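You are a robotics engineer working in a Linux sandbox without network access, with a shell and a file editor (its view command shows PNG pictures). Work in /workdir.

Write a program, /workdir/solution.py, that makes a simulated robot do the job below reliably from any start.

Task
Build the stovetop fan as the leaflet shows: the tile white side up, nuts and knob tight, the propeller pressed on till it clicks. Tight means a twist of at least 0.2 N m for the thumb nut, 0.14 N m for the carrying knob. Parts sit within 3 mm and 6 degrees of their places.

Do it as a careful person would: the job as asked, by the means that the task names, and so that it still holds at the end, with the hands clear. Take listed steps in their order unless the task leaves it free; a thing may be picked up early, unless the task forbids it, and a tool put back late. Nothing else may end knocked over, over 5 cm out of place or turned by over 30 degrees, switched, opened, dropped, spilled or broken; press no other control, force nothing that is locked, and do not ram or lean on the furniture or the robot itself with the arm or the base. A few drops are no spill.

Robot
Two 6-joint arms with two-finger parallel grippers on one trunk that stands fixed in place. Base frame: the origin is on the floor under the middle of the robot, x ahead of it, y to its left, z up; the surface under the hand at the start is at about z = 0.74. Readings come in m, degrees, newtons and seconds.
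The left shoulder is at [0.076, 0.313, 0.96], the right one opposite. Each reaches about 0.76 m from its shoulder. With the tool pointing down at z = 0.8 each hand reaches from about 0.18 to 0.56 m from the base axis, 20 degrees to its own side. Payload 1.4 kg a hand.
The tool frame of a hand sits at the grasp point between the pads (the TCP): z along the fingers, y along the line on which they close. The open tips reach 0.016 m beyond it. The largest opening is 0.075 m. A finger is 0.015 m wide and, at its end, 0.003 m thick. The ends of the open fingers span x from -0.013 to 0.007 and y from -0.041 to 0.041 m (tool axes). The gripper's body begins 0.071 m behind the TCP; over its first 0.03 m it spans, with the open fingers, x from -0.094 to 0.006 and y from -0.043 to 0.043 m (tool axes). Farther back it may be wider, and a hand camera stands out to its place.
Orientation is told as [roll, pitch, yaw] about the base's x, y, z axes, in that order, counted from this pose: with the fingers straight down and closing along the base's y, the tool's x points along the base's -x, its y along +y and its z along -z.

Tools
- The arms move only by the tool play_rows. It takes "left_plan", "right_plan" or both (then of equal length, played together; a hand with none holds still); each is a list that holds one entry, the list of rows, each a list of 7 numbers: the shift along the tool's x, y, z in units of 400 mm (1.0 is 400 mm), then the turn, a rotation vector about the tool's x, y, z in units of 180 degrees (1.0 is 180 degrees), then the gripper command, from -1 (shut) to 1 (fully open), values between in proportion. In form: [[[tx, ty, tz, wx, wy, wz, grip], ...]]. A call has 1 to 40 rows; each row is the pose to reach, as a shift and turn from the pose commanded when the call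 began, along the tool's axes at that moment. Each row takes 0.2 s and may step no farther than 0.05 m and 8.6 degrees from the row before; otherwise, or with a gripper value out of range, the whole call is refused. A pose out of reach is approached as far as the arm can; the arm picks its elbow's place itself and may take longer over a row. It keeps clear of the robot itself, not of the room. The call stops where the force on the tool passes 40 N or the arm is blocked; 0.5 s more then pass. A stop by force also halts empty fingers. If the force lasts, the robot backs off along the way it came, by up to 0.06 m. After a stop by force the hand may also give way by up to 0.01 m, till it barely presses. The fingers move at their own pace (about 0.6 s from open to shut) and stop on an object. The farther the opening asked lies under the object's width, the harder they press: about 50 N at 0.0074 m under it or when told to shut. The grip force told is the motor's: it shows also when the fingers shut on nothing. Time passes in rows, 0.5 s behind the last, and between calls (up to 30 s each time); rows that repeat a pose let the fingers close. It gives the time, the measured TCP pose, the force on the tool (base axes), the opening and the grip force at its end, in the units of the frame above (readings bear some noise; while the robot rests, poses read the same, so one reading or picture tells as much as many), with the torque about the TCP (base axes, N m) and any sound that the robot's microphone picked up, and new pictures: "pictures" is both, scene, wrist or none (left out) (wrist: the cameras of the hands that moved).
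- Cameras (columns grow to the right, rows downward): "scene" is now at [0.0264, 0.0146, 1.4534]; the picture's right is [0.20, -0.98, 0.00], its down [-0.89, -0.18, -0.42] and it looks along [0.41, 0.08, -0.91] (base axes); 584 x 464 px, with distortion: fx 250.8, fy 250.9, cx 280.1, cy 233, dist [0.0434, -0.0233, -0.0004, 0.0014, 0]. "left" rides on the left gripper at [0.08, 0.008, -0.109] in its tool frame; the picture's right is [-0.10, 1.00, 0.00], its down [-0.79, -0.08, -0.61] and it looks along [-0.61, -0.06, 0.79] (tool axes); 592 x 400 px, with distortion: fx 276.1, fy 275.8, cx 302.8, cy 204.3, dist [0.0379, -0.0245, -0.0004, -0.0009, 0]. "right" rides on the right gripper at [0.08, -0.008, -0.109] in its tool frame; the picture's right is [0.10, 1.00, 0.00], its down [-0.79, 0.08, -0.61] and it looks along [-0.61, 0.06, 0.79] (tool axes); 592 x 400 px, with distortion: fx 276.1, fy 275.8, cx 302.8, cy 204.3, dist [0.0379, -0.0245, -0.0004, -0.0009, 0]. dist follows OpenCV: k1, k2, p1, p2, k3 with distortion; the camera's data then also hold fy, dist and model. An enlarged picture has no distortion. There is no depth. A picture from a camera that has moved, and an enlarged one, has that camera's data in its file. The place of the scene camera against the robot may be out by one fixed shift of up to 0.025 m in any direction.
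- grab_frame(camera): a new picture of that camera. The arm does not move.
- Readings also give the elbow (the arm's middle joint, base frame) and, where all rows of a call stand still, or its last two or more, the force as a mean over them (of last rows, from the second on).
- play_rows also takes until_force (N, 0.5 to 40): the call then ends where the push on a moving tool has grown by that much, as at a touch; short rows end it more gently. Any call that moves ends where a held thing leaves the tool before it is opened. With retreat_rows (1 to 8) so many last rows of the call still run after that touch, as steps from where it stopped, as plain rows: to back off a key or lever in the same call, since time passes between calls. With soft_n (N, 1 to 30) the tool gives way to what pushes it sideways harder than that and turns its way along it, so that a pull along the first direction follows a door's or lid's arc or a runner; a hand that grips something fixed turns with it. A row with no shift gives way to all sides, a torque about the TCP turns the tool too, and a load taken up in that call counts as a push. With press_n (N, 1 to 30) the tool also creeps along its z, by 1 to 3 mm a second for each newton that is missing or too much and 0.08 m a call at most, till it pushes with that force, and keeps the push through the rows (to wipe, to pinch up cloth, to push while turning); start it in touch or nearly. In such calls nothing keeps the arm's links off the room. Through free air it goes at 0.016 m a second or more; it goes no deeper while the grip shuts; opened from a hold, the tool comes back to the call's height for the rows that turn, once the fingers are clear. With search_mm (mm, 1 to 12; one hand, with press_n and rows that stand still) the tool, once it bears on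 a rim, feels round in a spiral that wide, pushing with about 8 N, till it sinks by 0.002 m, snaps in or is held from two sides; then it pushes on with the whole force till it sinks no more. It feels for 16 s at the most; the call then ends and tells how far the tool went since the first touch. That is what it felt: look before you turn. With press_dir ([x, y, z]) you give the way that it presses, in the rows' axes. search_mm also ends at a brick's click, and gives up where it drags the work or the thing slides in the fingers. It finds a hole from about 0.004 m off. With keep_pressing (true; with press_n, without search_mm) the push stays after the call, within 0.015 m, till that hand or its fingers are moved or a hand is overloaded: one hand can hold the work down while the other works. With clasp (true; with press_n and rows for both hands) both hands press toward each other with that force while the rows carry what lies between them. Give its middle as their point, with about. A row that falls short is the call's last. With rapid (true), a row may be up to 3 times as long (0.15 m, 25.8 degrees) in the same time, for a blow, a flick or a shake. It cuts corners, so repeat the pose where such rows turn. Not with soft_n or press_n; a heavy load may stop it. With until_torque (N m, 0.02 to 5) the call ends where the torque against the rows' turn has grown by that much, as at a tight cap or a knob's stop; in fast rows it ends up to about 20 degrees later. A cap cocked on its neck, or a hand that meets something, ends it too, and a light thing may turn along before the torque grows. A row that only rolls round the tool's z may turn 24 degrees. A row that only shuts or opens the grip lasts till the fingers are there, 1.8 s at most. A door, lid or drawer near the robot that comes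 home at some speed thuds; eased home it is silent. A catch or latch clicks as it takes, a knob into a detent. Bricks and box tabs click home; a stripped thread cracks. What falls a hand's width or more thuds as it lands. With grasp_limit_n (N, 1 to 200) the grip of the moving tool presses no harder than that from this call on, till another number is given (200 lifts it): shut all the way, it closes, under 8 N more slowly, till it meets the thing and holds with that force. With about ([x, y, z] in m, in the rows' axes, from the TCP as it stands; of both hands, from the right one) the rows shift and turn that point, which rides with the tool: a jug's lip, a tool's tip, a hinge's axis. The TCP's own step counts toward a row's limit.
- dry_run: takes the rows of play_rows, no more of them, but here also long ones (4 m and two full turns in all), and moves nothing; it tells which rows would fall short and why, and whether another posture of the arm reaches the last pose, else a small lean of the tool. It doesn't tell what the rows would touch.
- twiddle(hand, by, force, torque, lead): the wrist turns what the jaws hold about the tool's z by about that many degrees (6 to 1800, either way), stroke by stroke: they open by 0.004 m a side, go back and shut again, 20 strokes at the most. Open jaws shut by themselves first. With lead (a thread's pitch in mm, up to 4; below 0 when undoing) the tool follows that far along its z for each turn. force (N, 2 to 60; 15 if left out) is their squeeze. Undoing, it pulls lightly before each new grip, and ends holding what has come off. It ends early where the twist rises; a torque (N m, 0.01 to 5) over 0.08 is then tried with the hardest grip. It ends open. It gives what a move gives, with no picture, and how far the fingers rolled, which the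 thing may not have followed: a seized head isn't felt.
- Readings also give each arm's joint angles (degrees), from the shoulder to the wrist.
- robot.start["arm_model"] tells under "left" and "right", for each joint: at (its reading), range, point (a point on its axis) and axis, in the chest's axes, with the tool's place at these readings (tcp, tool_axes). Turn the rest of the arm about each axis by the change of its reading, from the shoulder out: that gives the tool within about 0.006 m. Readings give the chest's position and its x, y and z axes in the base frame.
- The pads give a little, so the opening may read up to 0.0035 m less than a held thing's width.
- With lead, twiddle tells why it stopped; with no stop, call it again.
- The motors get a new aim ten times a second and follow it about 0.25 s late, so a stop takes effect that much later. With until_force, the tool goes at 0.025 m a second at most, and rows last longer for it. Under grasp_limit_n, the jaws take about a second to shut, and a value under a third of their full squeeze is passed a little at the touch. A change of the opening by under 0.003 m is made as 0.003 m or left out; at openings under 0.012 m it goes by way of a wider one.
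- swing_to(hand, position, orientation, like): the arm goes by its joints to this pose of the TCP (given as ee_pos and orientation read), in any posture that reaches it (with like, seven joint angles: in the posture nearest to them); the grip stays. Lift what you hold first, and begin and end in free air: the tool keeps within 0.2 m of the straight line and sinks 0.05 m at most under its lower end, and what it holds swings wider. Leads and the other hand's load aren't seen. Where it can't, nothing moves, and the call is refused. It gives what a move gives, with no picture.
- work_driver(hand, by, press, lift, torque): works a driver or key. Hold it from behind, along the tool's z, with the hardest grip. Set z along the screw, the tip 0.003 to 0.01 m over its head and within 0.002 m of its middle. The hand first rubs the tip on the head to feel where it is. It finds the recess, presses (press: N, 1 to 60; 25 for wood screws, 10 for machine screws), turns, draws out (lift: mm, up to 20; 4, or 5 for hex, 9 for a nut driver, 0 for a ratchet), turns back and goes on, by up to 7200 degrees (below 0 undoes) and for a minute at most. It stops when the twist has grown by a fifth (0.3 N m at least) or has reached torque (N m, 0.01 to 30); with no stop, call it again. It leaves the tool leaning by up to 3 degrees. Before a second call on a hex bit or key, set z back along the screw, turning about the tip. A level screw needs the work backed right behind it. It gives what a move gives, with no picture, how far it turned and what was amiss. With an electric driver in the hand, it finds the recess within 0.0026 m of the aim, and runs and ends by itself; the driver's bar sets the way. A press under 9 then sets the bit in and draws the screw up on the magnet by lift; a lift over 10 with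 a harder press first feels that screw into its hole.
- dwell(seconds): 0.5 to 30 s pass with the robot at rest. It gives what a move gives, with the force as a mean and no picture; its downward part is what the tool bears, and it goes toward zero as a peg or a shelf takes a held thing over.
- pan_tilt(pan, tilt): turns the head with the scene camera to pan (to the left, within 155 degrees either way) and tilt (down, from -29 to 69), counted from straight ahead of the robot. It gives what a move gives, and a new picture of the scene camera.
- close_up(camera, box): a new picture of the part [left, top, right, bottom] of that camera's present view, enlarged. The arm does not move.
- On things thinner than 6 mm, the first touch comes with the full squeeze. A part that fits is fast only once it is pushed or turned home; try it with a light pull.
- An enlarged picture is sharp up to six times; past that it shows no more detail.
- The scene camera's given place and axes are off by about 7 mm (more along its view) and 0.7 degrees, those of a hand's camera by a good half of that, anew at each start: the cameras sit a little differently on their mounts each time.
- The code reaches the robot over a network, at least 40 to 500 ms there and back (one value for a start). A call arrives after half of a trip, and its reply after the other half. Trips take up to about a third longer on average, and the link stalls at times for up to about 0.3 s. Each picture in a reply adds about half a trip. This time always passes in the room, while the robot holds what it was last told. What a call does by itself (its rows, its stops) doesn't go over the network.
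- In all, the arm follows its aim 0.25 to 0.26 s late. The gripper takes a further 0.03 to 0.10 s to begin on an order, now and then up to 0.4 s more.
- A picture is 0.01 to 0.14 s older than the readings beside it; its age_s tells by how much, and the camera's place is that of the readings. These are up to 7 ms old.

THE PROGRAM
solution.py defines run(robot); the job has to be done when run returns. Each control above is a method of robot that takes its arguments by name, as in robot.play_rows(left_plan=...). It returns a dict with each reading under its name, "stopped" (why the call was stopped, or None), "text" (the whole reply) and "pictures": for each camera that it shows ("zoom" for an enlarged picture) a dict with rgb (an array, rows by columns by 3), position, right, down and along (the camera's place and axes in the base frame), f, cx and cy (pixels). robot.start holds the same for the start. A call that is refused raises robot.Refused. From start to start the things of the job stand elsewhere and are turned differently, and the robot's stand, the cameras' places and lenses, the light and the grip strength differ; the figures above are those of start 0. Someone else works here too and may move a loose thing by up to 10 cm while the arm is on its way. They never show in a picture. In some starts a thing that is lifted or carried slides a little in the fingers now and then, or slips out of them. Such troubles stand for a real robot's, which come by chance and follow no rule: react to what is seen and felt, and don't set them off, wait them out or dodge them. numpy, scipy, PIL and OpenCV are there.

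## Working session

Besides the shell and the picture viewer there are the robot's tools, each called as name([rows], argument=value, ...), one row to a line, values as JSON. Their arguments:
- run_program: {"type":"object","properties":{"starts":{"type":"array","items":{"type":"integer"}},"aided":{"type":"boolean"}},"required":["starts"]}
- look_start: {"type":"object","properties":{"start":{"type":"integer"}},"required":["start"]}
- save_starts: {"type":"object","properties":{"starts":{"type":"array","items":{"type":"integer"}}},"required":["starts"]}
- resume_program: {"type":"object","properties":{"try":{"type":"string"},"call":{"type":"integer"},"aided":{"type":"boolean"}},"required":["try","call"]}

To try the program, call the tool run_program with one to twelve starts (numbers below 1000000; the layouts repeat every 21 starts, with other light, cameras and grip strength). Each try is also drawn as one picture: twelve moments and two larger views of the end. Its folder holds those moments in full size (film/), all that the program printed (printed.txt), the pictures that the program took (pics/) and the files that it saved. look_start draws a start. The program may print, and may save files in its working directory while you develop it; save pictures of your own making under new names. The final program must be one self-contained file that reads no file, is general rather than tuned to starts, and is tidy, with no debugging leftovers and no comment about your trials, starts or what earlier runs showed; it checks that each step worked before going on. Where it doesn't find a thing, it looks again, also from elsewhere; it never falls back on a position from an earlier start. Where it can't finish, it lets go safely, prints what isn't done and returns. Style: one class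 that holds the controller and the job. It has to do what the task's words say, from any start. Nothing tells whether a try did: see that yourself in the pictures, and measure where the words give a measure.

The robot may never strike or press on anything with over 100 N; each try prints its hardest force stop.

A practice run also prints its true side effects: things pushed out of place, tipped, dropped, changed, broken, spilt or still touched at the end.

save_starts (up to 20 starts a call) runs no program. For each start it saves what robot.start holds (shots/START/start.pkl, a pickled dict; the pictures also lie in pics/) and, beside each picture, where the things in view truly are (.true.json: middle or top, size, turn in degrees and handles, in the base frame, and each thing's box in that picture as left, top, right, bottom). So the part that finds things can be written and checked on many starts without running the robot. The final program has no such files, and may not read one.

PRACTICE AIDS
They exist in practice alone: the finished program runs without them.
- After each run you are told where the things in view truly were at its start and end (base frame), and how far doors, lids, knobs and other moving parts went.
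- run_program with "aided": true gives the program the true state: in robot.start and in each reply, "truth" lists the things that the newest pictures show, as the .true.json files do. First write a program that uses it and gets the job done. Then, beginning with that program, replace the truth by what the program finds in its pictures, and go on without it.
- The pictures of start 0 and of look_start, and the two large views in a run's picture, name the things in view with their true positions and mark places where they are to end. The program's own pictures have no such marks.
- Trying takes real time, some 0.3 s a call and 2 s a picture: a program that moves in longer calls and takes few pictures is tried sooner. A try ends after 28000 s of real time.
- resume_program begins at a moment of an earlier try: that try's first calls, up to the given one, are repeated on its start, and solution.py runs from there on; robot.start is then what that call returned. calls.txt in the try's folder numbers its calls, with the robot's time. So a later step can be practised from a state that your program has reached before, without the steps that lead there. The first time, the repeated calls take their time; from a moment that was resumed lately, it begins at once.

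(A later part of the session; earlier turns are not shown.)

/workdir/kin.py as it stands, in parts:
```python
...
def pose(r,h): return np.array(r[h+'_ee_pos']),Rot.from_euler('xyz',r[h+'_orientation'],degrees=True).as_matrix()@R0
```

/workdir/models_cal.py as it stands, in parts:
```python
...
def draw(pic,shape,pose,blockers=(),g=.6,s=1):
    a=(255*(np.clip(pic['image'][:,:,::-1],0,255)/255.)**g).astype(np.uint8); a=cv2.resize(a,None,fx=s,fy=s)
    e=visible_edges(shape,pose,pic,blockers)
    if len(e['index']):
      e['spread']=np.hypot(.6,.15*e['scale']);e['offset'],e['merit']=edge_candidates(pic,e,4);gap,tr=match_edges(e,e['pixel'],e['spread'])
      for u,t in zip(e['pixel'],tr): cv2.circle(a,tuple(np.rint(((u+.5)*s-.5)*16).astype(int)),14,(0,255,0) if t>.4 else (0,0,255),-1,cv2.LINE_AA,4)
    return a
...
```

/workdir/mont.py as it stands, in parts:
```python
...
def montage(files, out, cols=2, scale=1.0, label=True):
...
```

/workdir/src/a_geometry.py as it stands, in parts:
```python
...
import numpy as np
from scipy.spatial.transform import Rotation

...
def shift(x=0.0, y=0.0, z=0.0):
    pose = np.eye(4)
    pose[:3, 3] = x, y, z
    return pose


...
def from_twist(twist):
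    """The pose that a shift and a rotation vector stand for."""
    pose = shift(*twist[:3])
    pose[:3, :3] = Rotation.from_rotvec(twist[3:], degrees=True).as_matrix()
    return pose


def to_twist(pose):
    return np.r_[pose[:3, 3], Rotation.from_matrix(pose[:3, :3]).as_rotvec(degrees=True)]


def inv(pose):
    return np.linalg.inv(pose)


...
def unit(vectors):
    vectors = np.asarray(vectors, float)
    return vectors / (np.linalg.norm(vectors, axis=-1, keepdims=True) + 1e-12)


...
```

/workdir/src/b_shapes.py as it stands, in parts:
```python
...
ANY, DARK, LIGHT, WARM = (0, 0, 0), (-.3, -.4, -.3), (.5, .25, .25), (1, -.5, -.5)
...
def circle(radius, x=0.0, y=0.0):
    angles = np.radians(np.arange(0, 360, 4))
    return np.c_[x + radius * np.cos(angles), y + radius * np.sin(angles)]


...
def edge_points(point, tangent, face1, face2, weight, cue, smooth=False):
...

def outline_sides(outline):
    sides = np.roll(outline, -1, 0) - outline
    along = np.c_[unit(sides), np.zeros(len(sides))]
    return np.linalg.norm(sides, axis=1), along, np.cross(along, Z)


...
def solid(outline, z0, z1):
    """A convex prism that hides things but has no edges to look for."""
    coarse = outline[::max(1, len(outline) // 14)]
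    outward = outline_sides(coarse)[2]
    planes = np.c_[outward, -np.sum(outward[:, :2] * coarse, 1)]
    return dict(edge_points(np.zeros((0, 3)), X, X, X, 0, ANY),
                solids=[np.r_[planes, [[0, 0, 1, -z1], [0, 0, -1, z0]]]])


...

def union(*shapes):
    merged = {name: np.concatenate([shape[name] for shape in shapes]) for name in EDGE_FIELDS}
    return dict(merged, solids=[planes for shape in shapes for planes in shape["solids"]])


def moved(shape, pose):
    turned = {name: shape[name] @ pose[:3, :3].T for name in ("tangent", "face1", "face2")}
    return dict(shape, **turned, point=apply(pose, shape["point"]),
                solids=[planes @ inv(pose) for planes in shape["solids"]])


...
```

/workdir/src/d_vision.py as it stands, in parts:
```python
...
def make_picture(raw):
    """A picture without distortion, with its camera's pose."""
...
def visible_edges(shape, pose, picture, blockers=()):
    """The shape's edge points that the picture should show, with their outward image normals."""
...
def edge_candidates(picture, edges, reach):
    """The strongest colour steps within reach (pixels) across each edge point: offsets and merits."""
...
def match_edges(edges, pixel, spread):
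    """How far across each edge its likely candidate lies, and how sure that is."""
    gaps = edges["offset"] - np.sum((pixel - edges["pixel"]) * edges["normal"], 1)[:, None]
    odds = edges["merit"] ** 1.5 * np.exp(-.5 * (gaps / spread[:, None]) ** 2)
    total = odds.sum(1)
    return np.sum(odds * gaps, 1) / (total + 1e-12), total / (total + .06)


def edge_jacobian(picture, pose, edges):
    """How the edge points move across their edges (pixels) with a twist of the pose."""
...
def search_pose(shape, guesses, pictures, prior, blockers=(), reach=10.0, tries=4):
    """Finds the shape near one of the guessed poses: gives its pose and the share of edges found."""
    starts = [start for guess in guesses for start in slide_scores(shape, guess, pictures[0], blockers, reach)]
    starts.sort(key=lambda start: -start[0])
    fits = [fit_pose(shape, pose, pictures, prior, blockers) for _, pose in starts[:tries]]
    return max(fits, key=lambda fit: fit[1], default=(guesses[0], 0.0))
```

```bash
cd /workdir; cat src/d_vision.py; cat models_cal.py; cat solution.py
```

```text
# ---------------------------------------------------------------- seeing

def make_picture(raw):
    """A picture without distortion, with its camera's pose."""
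    rgb, f = np.ascontiguousarray(raw["rgb"]), raw["f"]
    if "dist" in raw:
        lens = np.array([[f, 0, raw["cx"]], [0, raw["fy"], raw["cy"]], [0, 0, 1]])
        ideal = np.array([[f, 0, raw["cx"]], [0, f, raw["cy"]], [0, 0, 1]])
        maps = cv2.initUndistortRectifyMap(lens, np.asarray(raw["dist"], float), None, ideal,
                                           rgb.shape[1::-1], cv2.CV_32FC1)
        rgb = cv2.remap(rgb, *maps, cv2.INTER_CUBIC, borderMode=cv2.BORDER_REPLICATE)
    pose = shift(*np.asarray(raw["position"]) * 1000)
    axes = np.array([raw["right"], raw["down"], raw["along"]], float).T
    pose[:3, :3] = Rotation.from_matrix(axes).as_matrix()
    return {"image": cv2.GaussianBlur(rgb.astype(np.float32), (0, 0), .8), "pose": pose, "f": f,
            "centre": np.array([raw["cx"], raw["cy"]]) + PIXEL_OFFSET, "size": np.array(rgb.shape[1::-1])}


PIXEL_OFFSET = 0.0


def project(picture, points):
    local = apply(inv(picture["pose"]), points)
    depth = np.maximum(local[..., 2], 1.0)
    return picture["centre"] + picture["f"] * local[..., :2] / depth[..., None], depth


def sight_line(picture, pixel):
    local = np.r_[(np.asarray(pixel) - picture["centre"]) / picture["f"], 1]
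    return unit(picture["pose"][:3, :3] @ local)


def visible_edges(shape, pose, picture, blockers=()):
    """The shape's edge points that the picture should show, with their outward image normals."""
    eye = apply(inv(pose), picture["pose"][:3, 3])
    view = unit(eye - shape["point"])
    facing1, facing2 = np.sum(view * shape["face1"], 1), np.sum(view * shape["face2"], 1)
    outline = (facing1 > 0) != (facing2 > 0)
    k = np.flatnonzero(np.where(shape["smooth"] > 0, outline, (facing1 > 0) | (facing2 > 0)))
    world = apply(pose, shape["point"][k])
    pixel, depth = project(picture, world)
    keep = (depth > 20) & np.all((pixel > 3) & (pixel < picture["size"] - 4), 1)
    keep[keep] = ~hidden(shape["point"][k[keep]], eye, shape["solids"], -.2)
    keep[keep] = ~hidden(world[keep], picture["pose"][:3, 3], blockers, 1.0)
    k, world, pixel, depth = k[keep], world[keep], pixel[keep], depth[keep]
    along = project(picture, world + .1 * shape["tangent"][k] @ pose[:3, :3].T)[0] - pixel
    normal = unit(along[:, ::-1] * [1, -1])
    out = np.where(outline[k, None], shape["face1"][k] + shape["face2"][k], shape["face2"][k])
    outward = project(picture, world + .1 * out @ pose[:3, :3].T)[0] - pixel
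    normal *= np.where(np.sum(normal * outward, 1) < 0, -1, 1)[:, None]
    foreshortening = np.minimum(1, np.linalg.norm(along, axis=1) * depth / (.1 * picture["f"]))
    weight = shape["weight"][k] * foreshortening * np.where(outline[k], 1, CREASE_WEIGHT)
    return {"index": k, "point": shape["point"][k], "pixel": pixel, "normal": normal,
            "scale": picture["f"] / depth, "weight": weight, "outline": outline[k],
            "cue": shape["cue"][k] * outline[k, None]}


CREASE_WEIGHT = .4


def edge_candidates(picture, edges, reach):
    """The strongest colour steps within reach (pixels) across each edge point: offsets and merits."""
    offsets = np.arange(-int(reach) - 2, int(reach) + 3, dtype=float)
    normal, profile = edges["normal"], 0
    for aside in (-3, -1.5, 0, 1.5, 3):
        spots = (edges["pixel"] + aside * normal[:, ::-1] * [1, -1])[:, None] + offsets[:, None] * normal[:, None]
        profile = profile + cv2.remap(picture["image"], spots.astype(np.float32), None, cv2.INTER_LINEAR,
                                      borderMode=cv2.BORDER_REPLICATE) / 5
    step = np.linalg.norm(profile[:, 2:] - profile[:, :-2], axis=2)
    logs = np.log(profile + 12)
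    against = np.einsum("nkc,nc->nk", logs[:, 2:] - logs[:, :-2], edges["cue"])[:, 1:-1] > .004
    left, middle, right = step[:, :-2], step[:, 1:-1], step[:, 2:]
    contrast = middle / (profile[:, 2:-2].mean(2) + 40)
    merit = contrast ** 2 / (contrast ** 2 + .07 ** 2) * (1 + np.minimum(contrast, 1)) / 2
    merit *= (middle >= left) & (middle > right) & ~against
    where = offsets[2:-2] + np.clip(.5 * (right - left) / np.maximum(2 * middle - left - right, 1e-6), -.5, .5)
    best = np.argsort(-merit, 1)[:, :4]
    return np.take_along_axis(where, best, 1), np.take_along_axis(merit, best, 1)


def match_edges(edges, pixel, spread):
    """How far across each edge its likely candidate lies, and how sure that is."""
    gaps = edges["offset"] - np.sum((pixel - edges["pixel"]) * edges["normal"], 1)[:, None]
    odds = edges["merit"] ** 1.5 * np.exp(-.5 * (gaps / spread[:, None]) ** 2)
    total = odds.sum(1)
    return np.sum(odds * gaps, 1) / (total + 1e-12), total / (total + .06)


def edge_jacobian(picture, pose, edges):
    """How the edge points move across their edges (pixels) with a twist of the pose."""
    to_camera = inv(picture["pose"]) @ pose
    local = apply(to_camera, edges["point"])
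    normal = edges["normal"]
    pull = np.c_[normal, -np.sum(normal * local[:, :2], 1) / local[:, 2]] * (picture["f"] / local[:, 2:])
    pull = pull @ to_camera[:3, :3]
    return np.c_[pull, np.cross(edges["point"], pull) * np.pi / 180]


def fit_pose(shape, pose, pictures, prior, blockers=(), reach=3.0, expected=None):
    """Draws the shape's edges onto those in the pictures. The prior tells, along the shape's own
    axes, how far it may be from the expected pose. Gives the pose and the share of edges found."""
    expected = pose if expected is None else expected
    stiffness = np.diag(1 / np.asarray(prior, float) ** 2)
    quality = 0.0
    for spread in (reach / 2, reach / 4, reach / 8, 0, 0):
        seen = []
        for picture in pictures:
            edges = visible_edges(shape, pose, picture, blockers)
            if len(edges["index"]) >= 6:
                edges["spread"] = np.hypot(.6, max(spread, .15) * edges["scale"])
                edges["offset"], edges["merit"] = edge_candidates(picture, edges, 2 + 2.2 * edges["spread"].max())
                seen.append((picture, edges))
        if not seen:
            return pose, 0.0
        for _ in range(4):
            matrix, vector = stiffness.copy(), stiffness @ to_twist(inv(pose) @ expected)
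            found = total = 0.0
            for picture, edges in seen:
                gap, trust = match_edges(edges, project(picture, apply(pose, edges["point"]))[0], edges["spread"])
                jacobian = edge_jacobian(picture, pose, edges)
                weight = trust * edges["weight"] / edges["spread"] ** 2
                matrix += jacobian.T @ (jacobian * weight[:, None])
                vector += jacobian.T @ (gap * weight)
                found += trust @ edges["weight"]
                total += edges["weight"].sum()
            pose = pose @ from_twist(np.linalg.solve(matrix, vector))
            quality = found / (total + 3)
    return pose, quality


def slide_scores(shape, pose, picture, blockers, reach):
    """How well the shape's edges meet the picture's for shifts across the view of up to reach."""
    edges = visible_edges(shape, pose, picture, blockers)
    if len(edges["index"]) < 6:
        return []
    keep = np.unique(np.linspace(0, len(edges["index"]) - 1, 160).astype(int))
    edges = {name: value[keep] for name, value in edges.items()}
    scale = np.median(edges["scale"])
    stride = int(np.clip(round(reach * scale / 14), 2, 6))
    if ("slopes", stride) not in picture:
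        logs = np.log(cv2.GaussianBlur(picture["image"], (0, 0), .55 * stride) + 25) * stride ** .7
        picture["slopes", stride] = np.stack([np.gradient(logs, axis=1), np.gradient(logs, axis=0)], 2)
    count = int(reach * scale / stride) + 1
    line = np.arange(-count, count + 1) * stride
    spots = np.rint(edges["pixel"]).astype(int)
    columns = np.clip(spots[:, 0, None, None] + line[None, None, :], 0, picture["size"][0] - 1)
    rows = np.clip(spots[:, 1, None, None] + line[None, :, None], 0, picture["size"][1] - 1)
    slopes = picture["slopes", stride][rows, columns]
    normal = edges["normal"].astype(np.float32)[:, None, None, :, None]
    across = (slopes * normal).sum(3)
    along = (slopes * normal[:, :, :, ::-1] * np.float32([[1], [-1]])).sum(3)
    strength = np.maximum(0, np.linalg.norm(across, axis=3) - 1.5 * np.linalg.norm(along, axis=3))
    strength *= np.einsum("nrcj,nj->nrc", across, edges["cue"]) < .003
    scores = np.tensordot(edges["weight"], strength / (strength + .05), 1) / (edges["weight"].sum() + 3)
    peaks = np.argwhere(scores >= cv2.dilate(scores, np.ones((3, 3))))
    peaks = sorted(peaks, key=lambda peak: -scores[tuple(peak)])[:3]
    axes = picture["pose"][:3, :2]
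    return [(scores[r, c], shift(*axes @ line[[c, r]] / scale) @ pose) for r, c in peaks]


def search_pose(shape, guesses, pictures, prior, blockers=(), reach=10.0, tries=4):
    """Finds the shape near one of the guessed poses: gives its pose and the share of edges found."""
    starts = [start for guess in guesses for start in slide_scores(shape, guess, pictures[0], blockers, reach)]
    starts.sort(key=lambda start: -start[0])
    fits = [fit_pose(shape, pose, pictures, prior, blockers) for _, pose in starts[:tries]]
    return max(fits, key=lambda fit: fit[1], default=(guesses[0], 0.0))
# parametric models, for calibration only
import glob
exec(open('/workdir/src/a_geometry.py').read());exec(open('/workdir/src/b_shapes.py').read());exec(open('/workdir/src/d_vision.py').read())
from types import SimpleNamespace as NS
PAR={
'foot':dict(L=74.7,W=25.7,H=73.2,Hb=66.5,bx=64.8,by=49.9,bm=-30.2,fx=40,fy=-86.8,br=14,bh=7.3,sx=60,sr=3,sh=102,fo=24.2,fi=21.1,fh=1.5,ry=-57.8,ro=23.1,ri=20,rh=11.1),
'block':dict(L=75,W=25.9,H=6.3,hx=60,hr=3.6,fx=23.9,fy=25.9,ft=2.3,fh=87.8,bx=23.8,by=8.9,bh=91.5,sr=2.85,sh=100,px=23.3,pi=15.8,py=32.7,pb=36.1,pf=39.4,pt=69,ps=65,pl=29.5,pw=19.8),
'tile':dict(a=20,h=10,h0=8.5,b=20,h1=5),
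'spacer':dict(r=11,h=10,ri=3.5),
'thermometer':dict(r=19,h=13,rd=17,hd=15),
'nut':dict(r=13.1,h=14,ri=3.1),
'knob':dict(r=15,h0=13,h1=27,rn=9,rt=13,h=29),
'motor':dict(fx=19,ft=2,h=30,bx=15,by=25,bz0=0,bz=30,br=2,sr=2,sl=42,cr=4,cl=27),
}
def foot(p):
    base=rounded([(p.bx,p.by),(-p.bx,p.by),(-p.bx,p.bm),(-p.fx,p.fy),(p.fx,p.fy),(p.bx,p.bm)],p.br)
    return union(prism(base,0,p.bh,3,cue=DARK),solid(rectangle(-24,24,-15,15),8,66),solid(rectangle(-38,38,-15,15),8,16),solid(rectangle(-36,36,-15,15),56,66),
        prism(rectangle(-p.L,p.L,-p.W,p.W),p.Hb,p.H,2.5,cue=DARK),
        *[prism(circle(p.sr,x),p.H,p.sh,1.5,top=0,bottom=0,cue=LIGHT) for x in(-p.sx,p.sx)],
        rim(rectangle(-p.fo,p.fo,-p.fo,p.fo),p.H+p.fh,3,.3),rim(rectangle(-p.fi,p.fi,-p.fi,p.fi),p.H+p.fh,3,.3,hole=True),
        rim(circle(p.ro,0,p.ry),p.rh,3,.3),rim(circle(p.ri,0,p.ry),p.rh,3,.3,hole=True))
def block(p):
    xs=np.linspace(-p.fx+p.ft/2,p.fx-p.ft/2,7)
    return union(prism(rectangle(-p.L,p.L,-p.W,p.W),0,p.H,2.5,bottom=.3,sides=.3),*[rim(circle(p.hr,x),p.H,1.2,hole=True) for x in(-p.hx,p.hx)],
      prism(rectangle(-p.fx,p.fx,-p.fy,p.fy),p.H,p.fh-.3,3,top=0,bottom=0,sides=.4),
      *[rim(rectangle(x-p.ft/2,x+p.ft/2,-p.fy,p.fy),p.fh,3,.5) for x in xs],
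      prism(rectangle(-p.bx,p.bx,-p.by,p.by),p.fh,p.bh,2,bottom=0,sides=0),
      prism(circle(p.sr),p.bh,p.sh,1.5,top=0,bottom=0),
      *[prism(rectangle(a,b,-p.py,-p.pl),p.pf,p.pt,2,bottom=0,cue=DARK) for a,b in((-p.px,-p.pi),(p.pi,p.px))],
      *[prism(rectangle(a,b,-p.pl,-p.fy),p.pf,p.ps,2,bottom=0,sides=0,cue=DARK) for a,b in((-p.px,-p.pw),(p.pw,p.px))],
      prism(rectangle(-p.px,p.px,-p.py,-p.fy),p.pb,p.pf,2,cue=DARK))
def tile(p):
    return union(prism(rectangle(-p.a,p.a,-p.a,p.a),p.h0,p.h,1.5,bottom=0,sides=0,cue=LIGHT),prism(rectangle(-p.b,p.b,-p.b,p.b),0,p.h1,1.5,top=0,cue=WARM))
def spacer(p):
    return union(prism(circle(p.r),0,p.h,.9,cue=WARM),rim(circle(p.ri),p.h,.9,hole=True))
def thermometer(p):
    return union(prism(circle(p.r),0,p.h,1.5,top=0,cue=WARM),rim(circle(p.rd),p.hd,1.2,2.5,cue=LIGHT))
def nut(p):
    return union(prism(circle(p.r),0,p.h,1,cue=WARM),rim(circle(p.ri),p.h,.7,hole=True))
def knob(p):
    return union(prism(circle(p.rn),0,p.h0,1,top=0,cue=WARM),prism(circle(p.r),p.h0,p.h1,1,cue=WARM))
def motor(p):
    F=shift(0,0,15)@turn(X,90)
    return union(prism(rectangle(-p.fx,p.fx,-p.ft,0),0,p.h,1.2,bottom=0,sides=.3),prism(rectangle(-p.bx,p.bx,-p.by,-p.ft),p.bz0,p.bz,1.2,cue=WARM),
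      moved(prism(circle(p.sr),p.cl,p.sl,1,bottom=0),F))
FUN=dict(foot=foot,block=block,tile=tile,spacer=spacer,thermometer=thermometer,nut=nut,knob=knob,motor=motor)
def build(n,par=None): return FUN[n](NS(**(par or PAR[n])))
def draw(pic,shape,pose,blockers=(),g=.6,s=1):
    a=(255*(np.clip(pic['image'][:,:,::-1],0,255)/255.)**g).astype(np.uint8); a=cv2.resize(a,None,fx=s,fy=s)
    e=visible_edges(shape,pose,pic,blockers)
    if len(e['index']):
      e['spread']=np.hypot(.6,.15*e['scale']);e['offset'],e['merit']=edge_candidates(pic,e,4);gap,tr=match_edges(e,e['pixel'],e['spread'])
      for u,t in zip(e['pixel'],tr): cv2.circle(a,tuple(np.rint(((u+.5)*s-.5)*16).astype(int)),14,(0,255,0) if t>.4 else (0,0,255),-1,cv2.LINE_AA,4)
    return a
def truth_pose(t):
    n=t['name'].split()[-1]; c=np.array(t['centre'])*1000
    P=standing(c[0],c[1],t['yaw'])
    return P@shift(*{'foot':(0,18.5,0),'block':(0,3.5,0),'motor':(0,21.5,0)}.get(n,(0,0,0)))
import sys; sys.path.insert(0,'/workdir')
import numpy as np, cv2, pickle, time
from kin import *
def run(robot):
    log=[]
    for h in ('left','right'):
        sg=1 if h=='left' else -1
        robot.swing_to(hand=h,position=[.2,.3*sg,.96],orientation=list(rpy(tool(0,12))))
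    for g in (1,.2,-.5):
        r=robot.play_rows(left_plan=[[[0]*6+[g]]*5],right_plan=[[[0]*6+[g]]*5])
        for h in ('left','right'):
            w=robot.grab_frame(camera=h)['pictures'][h]
            z=robot.close_up(camera=h,box=[180,130,430,300])['pictures']['zoom']
            log.append(dict(h=h,wide=w,zoom=z,r={k:v for k,v in r.items() if k.startswith(h)}))
    pickle.dump(log,open('log.pkl','wb'))
```

View /workdir/start0/pics/000_scene.png

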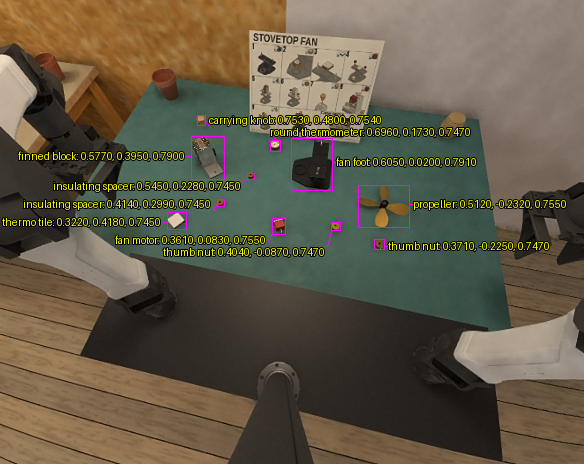

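```bash
cd /workdir; cat mont.py ba.py; ls runs tmp pics shots/1 shots/1/pics; cat shots/1/pics/*scene.true.json | head -c 3500
```

```text
import sys, cv2, numpy as np
def montage(files, out, cols=2, scale=1.0, label=True):
    ims=[]
    for f in files:
        im=cv2.imread(f) if isinstance(f,str) else f
        if scale!=1: im=cv2.resize(im,None,fx=scale,fy=scale,interpolation=cv2.INTER_AREA if scale<1 else cv2.INTER_CUBIC)
        im=im.copy()
        if label and isinstance(f,str): cv2.putText(im,'/'.join(f.split('/')[-3:]).replace('pics/',''),(4,14),0,0.45,(0,255,255),1)
        ims.append(im)
    h=max(i.shape[0] for i in ims); w=max(i.shape[1] for i in ims)
    rows=(len(ims)+cols-1)//cols
    M=np.zeros((rows*h,cols*w,3),np.uint8)
    for k,im in enumerate(ims):
        r,c=divmod(k,cols); M[r*h:r*h+im.shape[0],c*w:c*w+im.shape[1]]=im
    cv2.imwrite(out,M)
if __name__=='__main__':
    montage(sys.argv[4:],sys.argv[1],int(sys.argv[2]),float(sys.argv[3]))
from models_cal import *; import pickle,time,sys; from mont import montage
np.set_printoptions(precision=2,suppress=True,linewidth=200)
def ba(name,views,fixed=(),spreads=(1,1,.6,.4,.3,.2,.15,.15,.15),sig=1.5,npics=2):
    par=dict(PAR[name]);keys=[k for k in par if k not in fixed];K=len(keys);p0=np.array([par[k] for k in keys],float)
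    for sp in spreads:
      for rep in range(2):
        s=build(name,par);dP=[]
        for k in keys:
            s2=build(name,{**par,k:par[k]+1e-5}); dP.append((s2['point']-s['point'])/1e-5 if len(s2['point'])==len(s['point']) else 0*s['point'])
        dP=np.clip(np.array(dP),-3,3);N=K+6*len(views);A=np.zeros((N,N));b=np.zeros(N)
        A[:K,:K]=np.eye(K)/sig**2;b[:K]=(p0-[par[k] for k in keys])/sig**2
        for i,v in enumerate(views):
            ix=np.r_[np.arange(K),K+6*i+np.arange(6)];A[ix[K:],ix[K:]]+=.1;v['q']=[]
            for pic in v['pics'][:npics]:
                if pic['f']<330: continue
                e=visible_edges(s,v['pose'],pic,v.get('blockers',()))
                if len(e['index'])<6: continue
                e['spread']=np.hypot(.6,sp*e['scale']);e['offset'],e['merit']=edge_candidates(pic,e,2+2.2*e['spread'].max())
                gap,tr=match_edges(e,e['pixel'],e['spread']);J=edge_jacobian(pic,v['pose'],e)
                J=np.c_[np.einsum('knc,nc->nk',dP[:,e['index']],J[:,:3]),J];w=tr*e['weight']/e['spread']**2
                A[np.ix_(ix,ix)]+=J.T@(J*w[:,None]);b[ix]+=J.T@(gap*w);v['q'].append(tr@e['weight']/e['weight'].sum())
        x=np.linalg.solve(A,b)
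        for k,d in zip(keys,x): par[k]+=d
        for i,v in enumerate(views): v['pose']=v['pose']@from_twist(x[K+6*i:K+6*i+6])
    sd=np.sqrt(np.diag(np.linalg.inv(A)))[:K]
    print(name,'dict('+','.join(f'{k}={par[k]:.2f}' for k in par)+')'); print('   sd>0.1:',[k for k,d in zip(keys,sd) if d>.1],'q',np.array([v['q'][0] for v in views]))
    return par
FIX=dict(foot=['L'],block=['L'],tile=['a'],spacer=['r'],thermometer=['r'],nut=['r'],knob=['r','rt','h'],motor=['fx','h'])
if __name__=='__main__':
    V=pickle.load(open('tmp/V.pkl','rb'));ims=[]
    for name in ('foot','block'):
        vs=[v for v in V if v['name']==name];s=build(name)
        for v in vs:
            c=v['pics'][0]['pose']
            G=[c@from_twist([0,0,d,a,b,g])@inv(c)@v['truth'] for d in(0,) for a in(-3,0,3) for b in(-5,0,5) for g in(-4,0,4)]
            v['pose'],q=search_pose(s,G,v['pics'][:1],[20,20,20,5,5,5],reach=20,tries=8)
        par=ba(name,vs,FIX[name]);s=build(name,par)
        for v in (vs[0],vs[5],vs[9]): ims.append(draw(v['pics'][0 if name=='foot' or len(v['pics'])<3 else 1],s,v['pose']))
    montage(ims,'tmp/m.png',3);pickle.dump(V,open('tmp/V.pkl','wb'))
pics:

runs:
001_start0
004_start8
005_start9
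006_start1
006_start12
007_start1
007_start2
008_start0
008_start1
008_start10
008_start11
008_start2
008_start3
008_start4
008_start5
008_start6
008_start7
008_start8
008_start9

shots/1:
pics
start.pkl

shots/1/pics:
000_left.json
000_left.png
000_left.true.json
000_right.json
000_right.png
000_right.true.json
000_scene.json
000_scene.png
000_scene.true.json

tmp:
V.pkl
m.png
m2.png
m3.png
{"time_s": 0.0, "things": [{"name": "fan foot", "centre": [0.314, -0.025, 0.791], "size": [0.15, 0.137, 0.103], "yaw": -60.0, "tilt": 0, "foot_top_z": [0.74, 0.843], "box": [233, 220, 293, 284]}, {"name": "round thermometer", "centre": [0.57, -0.135, 0.747], "size": [0.038, 0.038, 0.015], "yaw": -151.0, "tilt": 0, "foot_top_z": [0.74, 0.755], "box": [280, 175, 292, 186]}, {"name": "thermo tile", "centre": [0.479, 0.093, 0.745], "size": [0.04, 0.04, 0.01], "yaw": -38.0, "tilt": 0, "foot_top_z": [0.74, 0.75], "box": [211, 208, 229, 224]}, {"name": "finned block", "centre": [0.587, 0.217, 0.79], "size": [0.15, 0.059, 0.101], "yaw": -105.0, "tilt": 0, "foot_top_z": [0.74, 0.841], "box": [153, 169, 204, 202]}, {"name": "fan motor", "centre": [0.453, -0.207, 0.755], "size": [0.038, 0.03, 0.043], "yaw": -101.0, "tilt": 90, "foot_top_z": [0.74, 0.77], "box": [310, 197, 322, 211]}, {"name": "insulating spacer", "centre": [0.545, 0.029, 0.745], "size": [0.022, 0.022, 0.01], "yaw": 3.0, "tilt": 0, "foot_top_z": [0.74, 0.75], "box": [234, 192, 241, 199]}, {"name": "insulating spacer", "centre": [0.477, 0.157, 0.745], "size": [0.022, 0.022, 0.01], "yaw": 69.0, "tilt": 0, "foot_top_z": [0.74, 0.75], "box": [195, 216, 203, 224]}, {"name": "thumb nut", "centre": [0.508, -0.279, 0.747], "size": [0.027, 0.027, 0.014], "yaw": -176.0, "tilt": 0, "foot_top_z": [0.74, 0.754], "box": [333, 184, 338, 192]},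 {"name": "thumb nut", "centre": [0.381, -0.318, 0.747], "size": [0.027, 0.027, 0.014], "yaw": 40.0, "tilt": 0, "foot_top_z": [0.74, 0.754], "box": [353, 214, 362, 224]}, {"name": "carrying knob", "centre": [0.672, -0.027, 0.754], "size": [0.03, 0.03, 0.029], "yaw": -23.0, "tilt": 0, "foot_top_z": [0.74, 0.769], "box": [245, 155, 254, 165]}, {"name": "propeller", "centre": [0.539, -0.455, 0.755], "size": [0.16, 0.16, 0.031], "yaw": 47.0, "tilt": 0, "foot_top_z": [0.74, 0.771], "box": [369, 154, 407, 189]}]}
```

```bash
cd /workdir; ls runs/001_start0 runs/001_start0/pics | head -60; python3 -c "
import pickle,numpy as np,cv2
from mont import montage
ims=[]
for s in (0,1,2):
    L=pickle.load(open(f'runs/008_start{s}/log.pkl','rb'))
    for e in L[:6:1]:
        if e['h']=='right': ims.append(e['zoom']['rgb'][:,:,::-1])
print(ims[0].shape,L[0]['zoom']['f'],L[0]['r'])
montage(ims[:6],'tmp/m.png',3,.8)
"
```

```text
runs/001_start0:
calls.txt
film
film.png
pics
printed.txt
solution.py

runs/001_start0/pics:
000_left.json
000_left.png
000_right.json
000_right.png
000_scene.json
000_scene.png
001_zoom.json
001_zoom.png
002_zoom.json
002_zoom.png
003_zoom.json
003_zoom.png
004_zoom.json
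004_zoom.png
005_zoom.json
005_zoom.png
006_zoom.json
006_zoom.png
007_zoom.json
007_zoom.png
008_zoom.json
008_zoom.png
009_zoom.json
009_zoom.png
010_zoom.json
010_zoom.png
011_zoom.json
011_zoom.png
(399, 592, 3) 649.4 {'left_ee_pos': [0.1996, 0.301, 0.9626], 'left_orientation': [-0.1, -11.7, -0.3], 'left_ft_force': [1.0, 0.7, 0.8], 'left_mean force': [0.97, 1.32, 1.75], 'left_wrist_torque': [0.0, 0.02, -0.04], 'left_width': 0.075, 'left_grasp_force': 0.0, 'left_joint angles': [-0.5, -31.3, 0.0, 130.2, 69.4, 89.7, -0.8], 'left_elbow': [-0.057, 0.2988, 1.186], "left joints allow a turn about the tool's z of": [110.0, -110.0]}
```

View /workdir/tmp/m.png

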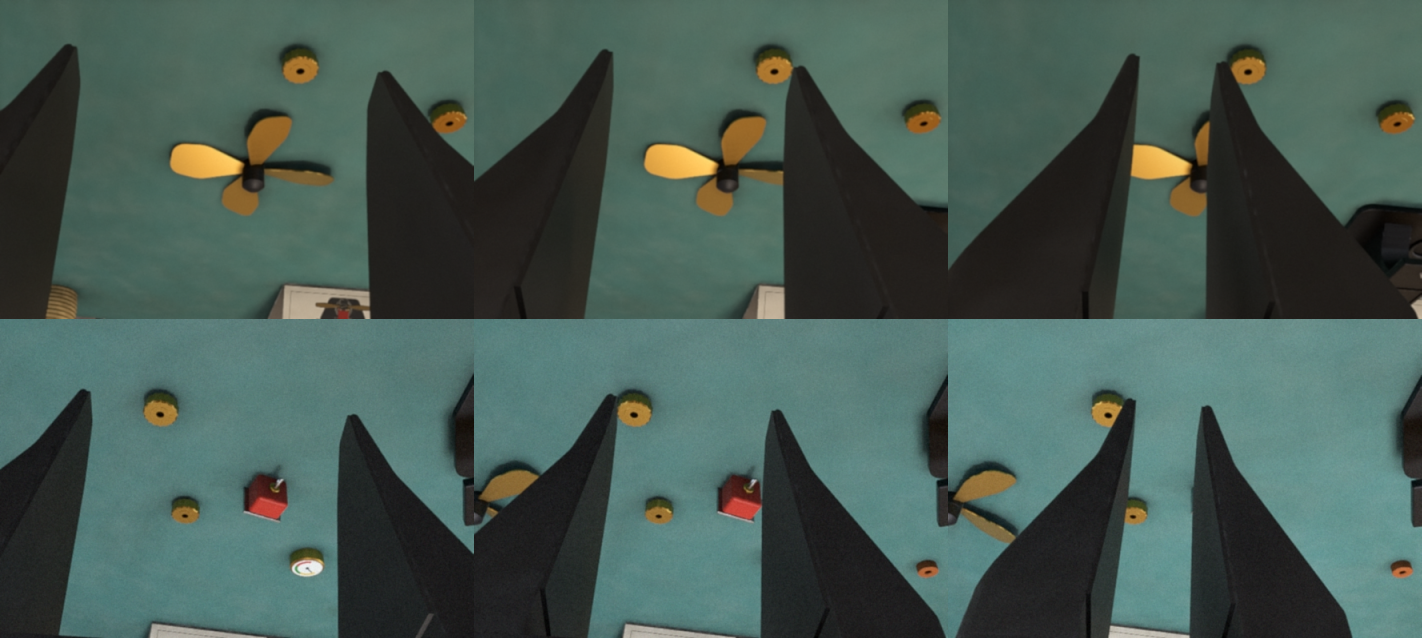

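```bash
cd /workdir; cat > t.py <<'E'
from models_cal import *; import pickle, kin
import matplotlib
E
python3 -c "import matplotlib" ; cat plot.py
cat > t.py <<'E'
from models_cal import *; import pickle, kin
from mont import montage
np.set_printoptions(precision=4,suppress=True)
S=8
A=np.full((110*S,80*S,3),255,np.uint8);B=A.copy()
for I in (A,B):
    for v in range(-80,31,10): cv2.line(I,(0,(v+85)*S),(1000,(v+85)*S),(220,220,220));cv2.putText(I,str(v),(0,(v+85)*S),0,.4,(0,0,0))
for v in range(-60,21,10): cv2.line(A,((v+60)*S,0),((v+60)*S,1000),(220,220,220));cv2.putText(A,str(v),((v+60)*S,12),0,.4,(0,0,0))
for v in range(-10,70,10): cv2.line(B,((v+10)*S,0),((v+10)*S,1000),(220,220,220));cv2.putText(B,str(v),((v+10)*S,12),0,.4,(0,0,0))
for s in range(0,12):
    L=pickle.load(open(f'runs/008_start{s}/log.pkl','rb'))
    for e in L[2:4]:
        h=e['h'];p,R=kin.pose(e['r'],h);T=np.eye(4);T[:3,:3]=R;T[:3,3]=p*1000;w=e['r'][h+'_width']*1000
        if s==0: print(e['zoom']['position'],e['zoom']['right'],e['zoom'].keys(),w)
        for k in ('zoom',):
            pic=make_picture(e[k]);M=inv(T)@pic['pose'];g=pic['image'][:,:,1]
            m=(g<np.percentile(g,75)*.62).astype(np.uint8)
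            for c in cv2.findContours(m,cv2.RETR_LIST,cv2.CHAIN_APPROX_NONE)[0]:
                if len(c)<300: continue
                u=c[::3,0].astype(float);u=u[(u>3).all(1)&(u<pic['size']-4).all(1)]
                d=np.c_[(u-pic['centre'])/pic['f'],np.ones(len(u))]@M[:3,:3].T;o=M[:3,3]
                sg=np.sign((o+d*130)[:,1].mean())
                P=o+d*((sg*w/2-o[1])/d[:,1])[:,None];Q=o+d*((7-o[0])/d[:,0])[:,None]
                col=(255,0,0) if sg*(1 if h=='left' else -1)>0 else (0,0,255)
                for a in P: cv2.circle(A,(int((a[0]+60)*S),int((a[2]+85)*S)),0,col)
                for a in Q: cv2.circle(B,(int((sg*a[1]-w/2+10)*S),int((a[2]+85)*S)),0,col)
montage([A,B],'tmp/m.png',2)
E
python3 t.py
```

```text
import cv2,numpy as np
COL=[(0,0,255),(0,160,0),(255,0,0),(0,160,255),(200,0,200),(120,120,0)]
def panel(series,title='',W=440,H=200,xy=False):
    im=np.full((H,W,3),255,np.uint8)
    xs=[s[0] if xy else np.arange(len(s)) for s in series]; ys=[np.array(s[1] if xy else s,float) for s in series]
    x0,x1=min(map(np.min,xs)),max(map(np.max,xs)); y0,y1=min(map(np.nanmin,ys)),max(map(np.nanmax,ys))
    f=lambda x,y:(int(8+(x-x0)/(x1-x0+1e-12)*(W-16)),int(H-8-(y-y0)/(y1-y0+1e-12)*(H-28)))
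    if y0<0<y1: cv2.line(im,f(x0,0),f(x1,0),(200,200,200))
    for k,(x,y) in enumerate(zip(xs,ys)):
        P=[f(a,b) for a,b in zip(x,y) if np.isfinite(b)]
        for i,p in enumerate(P):
            cv2.circle(im,p,2,COL[k%6],-1)
            if i and not xy: cv2.line(im,P[i-1],p,COL[k%6])
    cv2.putText(im,f'{title} y[{y0:.2f},{y1:.2f}] x[{x0:.2f},{x1:.2f}]',(4,13),0,.42,(0,0,0)); cv2.rectangle(im,(0,0),(W-1,H-1),(0,0,0))
    return im
[0.0993 0.3081 1.0548] [0.1046 0.9945 0.0096] dict_keys(['position', 'right', 'down', 'along', 'f', 'cx', 'cy', 'age_s', 'rgb']) 44.8
[ 0.0991 -0.3098  1.0521] [-0.0986  0.9949 -0.0184] dict_keys(['position', 'right', 'down', 'along', 'f', 'cx', 'cy', 'age_s', 'rgb']) 44.8Traceback (most recent call last):
  File "<string>", line 1, in <module>
    import matplotlib
ModuleNotFoundError: No module named 'matplotlib'
```

View /workdir/tmp/m.png

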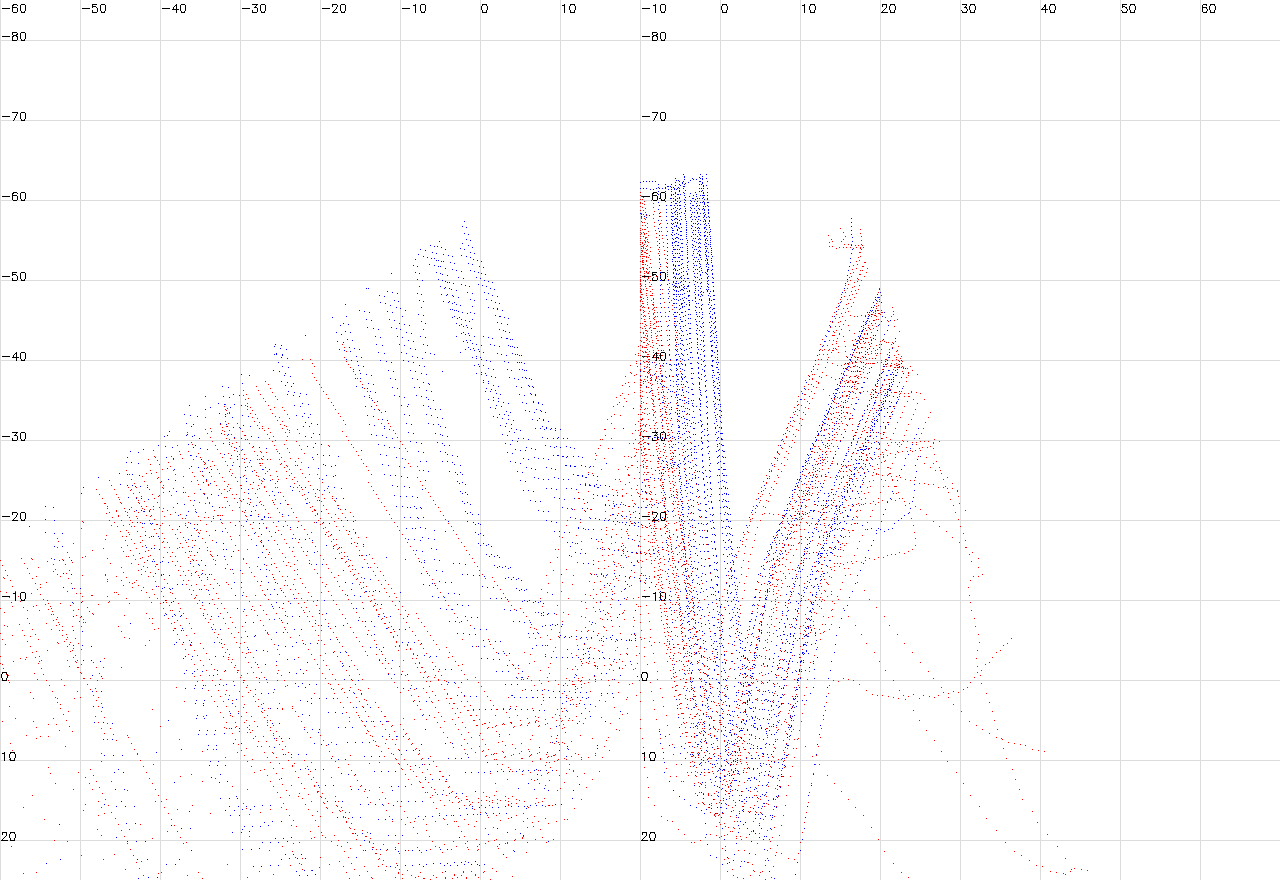

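```bash
cd /workdir; python3 - <<'E'
s=open('src/b_shapes.py').read()
s=s.replace('''def union(*shapes):''','''def hull(corners, step=None, weight=1.0, cue=ANY):
    """The convex body round some corners; with a step, also points on its edges."""
    body = ConvexHull(corners)
    parts = [dict(NOTHING, solids=[np.unique(body.equations.round(6), axis=0)])]
    for face, others in enumerate(body.neighbors if step else []):
        for k, other in enumerate(others):
            a, b = body.points[np.sort(np.delete(body.simplices[face], k))]
            face1, face2 = body.equations[[face, other], :3]
            if face < other and face1 @ face2 < .999:
                count = max(1, int(np.linalg.norm(b - a) / step + .37))
                points = a + np.outer((np.arange(count) + .5) / count, b - a)
                parts.append(edge_points(points, unit(b - a), face1, face2, weight, cue, face1 @ face2 > .85))
    return union(*parts)


def union(*shapes):''')
s=s.replace('''    return dict(edge_points(np.zeros((0, 3)), X, X, X, 0, ANY),
                solids=[np.r_[planes, [[0, 0, 1, -z1], [0, 0, -1, z0]]]])''','''    return dict(NOTHING, solids=[np.r_[planes, [[0, 0, 1, -z1], [0, 0, -1, z0]]]])''')
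s=s.replace('''def outline_sides(''','''NOTHING = edge_points(np.zeros((0, 3)), X, X, X, 0, ANY)


def outline_sides(''')
open('src/b_shapes.py','w').write(s)
s=open('src/a_geometry.py').read()
s=s.replace('from scipy.spatial.transform','from scipy.optimize import least_squares\nfrom scipy.spatial import ConvexHull\nfrom scipy.spatial.transform')
open('src/a_geometry.py','w').write(s)
E
cat > ba_f.py <<'E'
from models_cal import *; import pickle, kin
from mont import montage
np.set_printoptions(precision=2,suppress=True,linewidth=200)
def line(a,b,f1,f2,n,w=1):
    a,b=np.array(a,float),np.array(b,float)
    return edge_points(a+np.outer((np.arange(n)+.5)/n,b-a),unit(b-a),f1,f2,w,DARK)
def fingers(p,w):
    p=NS(**p)
    out=[(p.x0,p.t0,p.z0),(p.x0,p.t1,p.z1),(p.x0,p.t2,p.z2),(p.x0,p.t3,-45)]
    inn=[(p.x0,p.g,p.z0),(p.a0,p.g,p.z0),(p.a1,p.g,0),(p.a2,p.g,-15),(p.a3,p.g,-30)]
    f=union(*[line(a,b,X,Y,n) for a,b,n in zip(out,out[1:],(16,10,12))],*[line(a,b,-Y,unit([-.1,0,1]) if n==5 else -X,n) for a,b,n in zip(inn,inn[1:],(5,12,12,12))],line(out[0],inn[0],X,Z,3,4))
    f=moved(f,shift(0,w/2,0)); return union(f,moved(f,np.diag([1.,-1,1,1])))
par=dict(x0=7,t0=3,z0=16,t1=7,z1=-12,t2=13,z2=-28,t3=21,g=0,a0=-3,a1=-13,a2=-25,a3=-42)
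def nominal(h):
    sg=1 if h=='left' else -1
    M=shift(80,7.7*sg,-109.4);M[:3,:3]=Rotation.from_matrix([[-.0975*sg,-.7871,-.6091],[.9952,-.077*sg,-.0598*sg],[0,-.612,.7908]]).as_matrix();return M
V=[]
for s in range(12):
    L=pickle.load(open(f'runs/008_start{s}/log.pkl','rb'))
    for h in ('left','right'):
        v=dict(h=h,s=s,pics=[],w=[])
        for e in L:
            if e['h']!=h: continue
            p,R=kin.pose(e['r'],h);T=np.eye(4);T[:3,:3]=R;T[:3,3]=p*1000
            pic=make_picture(e['zoom']);pic['pose']=inv(T)@pic['pose'];v['pics'].append(pic);v['w'].append(e['r'][h+'_width']*1000)
        G=[shift(*v['pics'][1]['pose'][:3,2]*d) for d in(-6,0,6)]
        v['pose'],q=search_pose(fingers(par,v['w'][1]),G,v['pics'][1:2],[4,4,4,.3,.3,.3],reach=10);V.append(v)
keys=[k for k in par if k not in ()];K=len(keys);p0=np.array([par[k] for k in keys],float)
prior=np.diag(1/np.array([2.5,2.5,2.5,.3,.3,.3])**2)
for sp in (1.5,1,1,.6,.4,.3,.2,.15,.1,.1,.1):
  for rep in range(2):
    N=K+6*len(V);A=np.zeros((N,N));b=np.zeros(N)
    sig=np.array([.1 if k in('x0','z0') else 3 for k in keys]);A[:K,:K]=np.diag(1/sig**2);b[:K]=(p0-[par[k] for k in keys])/sig**2
    s=fingers(par,0);dP=np.array([(fingers({**par,k:par[k]+1e-4},0)['point']-s['point'])/1e-4 for k in keys])
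    for i,v in enumerate(V):
        ix=np.r_[np.arange(K),K+6*i+np.arange(6)];A[np.ix_(ix[K:],ix[K:])]+=prior;b[ix[K:]]+=prior@to_twist(inv(v['pose']));v['q']=[]
        for pic,w in zip(v['pics'],v['w']):
            e=visible_edges(fingers(par,w),v['pose'],pic)
            e['spread']=np.hypot(.6,sp*e['scale']);e['offset'],e['merit']=edge_candidates(pic,e,2+2.2*e['spread'].max())
            gap,tr=match_edges(e,e['pixel'],e['spread']);J=edge_jacobian(pic,v['pose'],e)
            J=np.c_[np.einsum('knc,nc->nk',dP[:,e['index']],J[:,:3]),J];w=tr*e['weight']/e['spread']**2*.3
            A[np.ix_(ix,ix)]+=J.T@(J*w[:,None]);b[ix]+=J.T@(gap*w);v['q'].append(tr@e['weight']/e['weight'].sum())
    x=np.linalg.solve(A,b)
    for k,d in zip(keys,x): par[k]+=d
    for i,v in enumerate(V): v['pose']=v['pose']@from_twist(x[K+6*i:K+6*i+6])
print({k:round(v,2) for k,v in par.items()},np.sqrt(np.diag(np.linalg.inv(A)))[:K])
for v in V: 
    M=inv(v['pose'])@v['pics'][0]['pose'];print(v['s'],v['h'][0],to_twist(v['pose']),np.array(v['q']),'true-nominal',to_twist(inv(nominal(v['h']))@M)[:3],'rep',to_twist(inv(nominal(v['h']))@v['pics'][0]['pose'])[:3])
print('mean',np.mean([to_twist(v['pose']) for v in V],0))
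montage([draw(p,fingers(par,w),v['pose']) for v in V[2:4] for p,w in zip(v['pics'],v['w'])],'tmp/m.png',3,.85)
E
python3 ba_f.py
```

```text
{'x0': np.float64(7.02), 't0': np.float64(2.92), 'z0': np.float64(15.88), 't1': np.float64(7.73), 'z1': np.float64(-11.4), 't2': np.float64(14.34), 'z2': np.float64(-27.46), 't3': np.float64(21.62), 'g': np.float64(0.21), 'a0': np.float64(-4.83), 'a1': np.float64(-18.4), 'a2': np.float64(-27.17), 'a3': np.float64(-36.64)} [0.1  0.02 0.1  0.04 0.16 1.09 2.63 0.07 0.01 0.16 0.15 0.15 0.18]
0 l [-1.09 -0.78 -2.47 -0.06 -0.15 -0.31] [0.83 0.8  0.73] true-nominal [ 1.47 -1.82  0.59] rep [ 0.22  0.28 -0.66]
0 r [10.72 -2.98 -9.92  0.41  0.02  0.01] [0.83 0.79 0.71] true-nominal [ 0.39  1.31 14.93] rep [-0.82 -1.15  0.39]
1 l [ 0.91 -2.12 -1.19  0.42 -0.12  0.11] [0.88 0.83 0.76] true-nominal [1.23 0.4  0.66] rep [-0.04  0.19 -0.7 ]
1 r [-5.55 -3.62  4.95 -0.09 -0.23  0.63] [0.91 0.85 0.72] true-nominal [ 3.28 -1.7  -7.1 ] rep [-0.05 -1.21 -0.01]
2 l [ 3.04  3.71 -6.25 -0.01 -0.32 -0.06] [0.82 0.82 0.73] true-nominal [-3.02  0.58  6.51] rep [ 0.23  1.01 -0.52]
2 r [-3.34  0.51  3.18 -0.25  0.02  0.51] [0.86 0.85 0.77] true-nominal [-0.19 -1.44 -3.78] rep [ 0.25 -0.74  0.81]
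3 l [ 0.83 -3.3  -2.24  0.16 -0.2   0.16] [0.8  0.82 0.78] true-nominal [ 2.64 -0.16  1.52] rep [-0.23  0.31 -0.56]
3 r [-5.49  1.16  5.42 -0.08  0.03 -0.33] [0.87 0.77 0.77] true-nominal [ 0.13 -1.62 -6.76] rep [ 0.09 -0.47  0.94]
4 l [ 4.85 -0.51 -1.11  0.13 -0.1   0.57] [0.85 0.83 0.75] true-nominal [0.18 3.81 3.15] rep [ 0.17  0.45 -0.66]
4 r [ 1.96 -1.61 -0.77 -0.19  0.32  0.18] [0.87 0.84 0.7 ] true-nominal [ 2.04 -0.43  2.31] rep [ 0.45 -0.93  0.42]
5 l [-7.91 -3.98  6.4   0.11  0.02  0.06] [0.87 0.84 0.88] true-nominal [  2.87  -1.87 -10.31] rep [-0.    0.77 -0.19]
5 r [ 1.71  0.24  6.52 -0.1  -0.29  0.25] [0.73 0.76 0.7 ] true-nominal [-0.49  4.05 -2.86] rep [ 0.12 -2.01  1.23]
6 l [-2.81  5.89  1.62 -0.34 -0.8   0.4 ] [0.88 0.75 0.62] true-nominal [-6.09  1.69 -2.79] rep [-0.21  0.54 -0.2 ]
6 r [ 5.71 -1.82 -6.17 -0.18 -0.3  -0.14] [0.84 0.85 0.75] true-nominal [1.39 1.05 9.34] rep [-0.31 -0.51  0.84]
7 l [-4.39  1.11 -1.95 -0.01 -0.11 -0.16] [0.79 0.84 0.74] true-nominal [-1.29 -3.43 -2.06] rep [-0.03  0.87 -0.99]
7 r [-1.86 -1.93  1.68 -0.33 -0.31 -0.07] [0.89 0.87 0.76] true-nominal [ 2.24 -0.97 -1.96] rep [-0.53 -1.51  0.36]
8 l [ 2.3   4.5  -9.63  0.08 -0.53 -0.11] [0.82 0.88 0.76] true-nominal [-4.44 -1.76  8.49] rep [-0.28  0.8  -0.8 ]
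8 r [ 1.56  3.1   6.44  0.25 -0.2   0.49] [0.8  0.82 0.83] true-nominal [-5.23  4.06 -3.53] rep [-0.78 -1.32  0.74]
9 l [ 2.73 -0.13 -3.76  0.42 -0.27 -0.1 ] [0.8  0.82 0.71] true-nominal [0.22 1.24 4.04] rep [ 0.42  0.69 -0.61]
9 r [ 7.26  2.87 -6.01 -0.45 -0.67 -0.03] [0.63 0.74 0.67] true-nominal [-2.28  2.38 10.16] rep [ 0.56 -1.    1.11]
10 l [  0.28   3.9  -10.33  -0.    -0.03   0.09] [0.85 0.87 0.77] true-nominal [-4.05 -5.07  7.3 ] rep [-0.1   0.65 -1.28]
10 r [ 2.   -3.56 -2.75 -0.21 -0.16  0.15] [0.88 0.85 0.74] true-nominal [ 2.73 -0.55  3.99] rep [-0.78 -1.12  0.38]
11 l [-1.1  -1.48 -3.1   0.11 -0.56 -0.3 ] [0.84 0.83 0.75] true-nominal [ 1.69 -0.68  1.05] rep [ 0.    0.84 -0.66]
11 r [ 0.43 -2.28  0.45  0.14 -0.53  0.05] [0.85 0.81 0.75] true-nominal [1.36 1.31 0.7 ] rep [-0.43 -0.7   0.62]
mean [ 0.53 -0.13 -1.29 -0.   -0.23  0.09]
```

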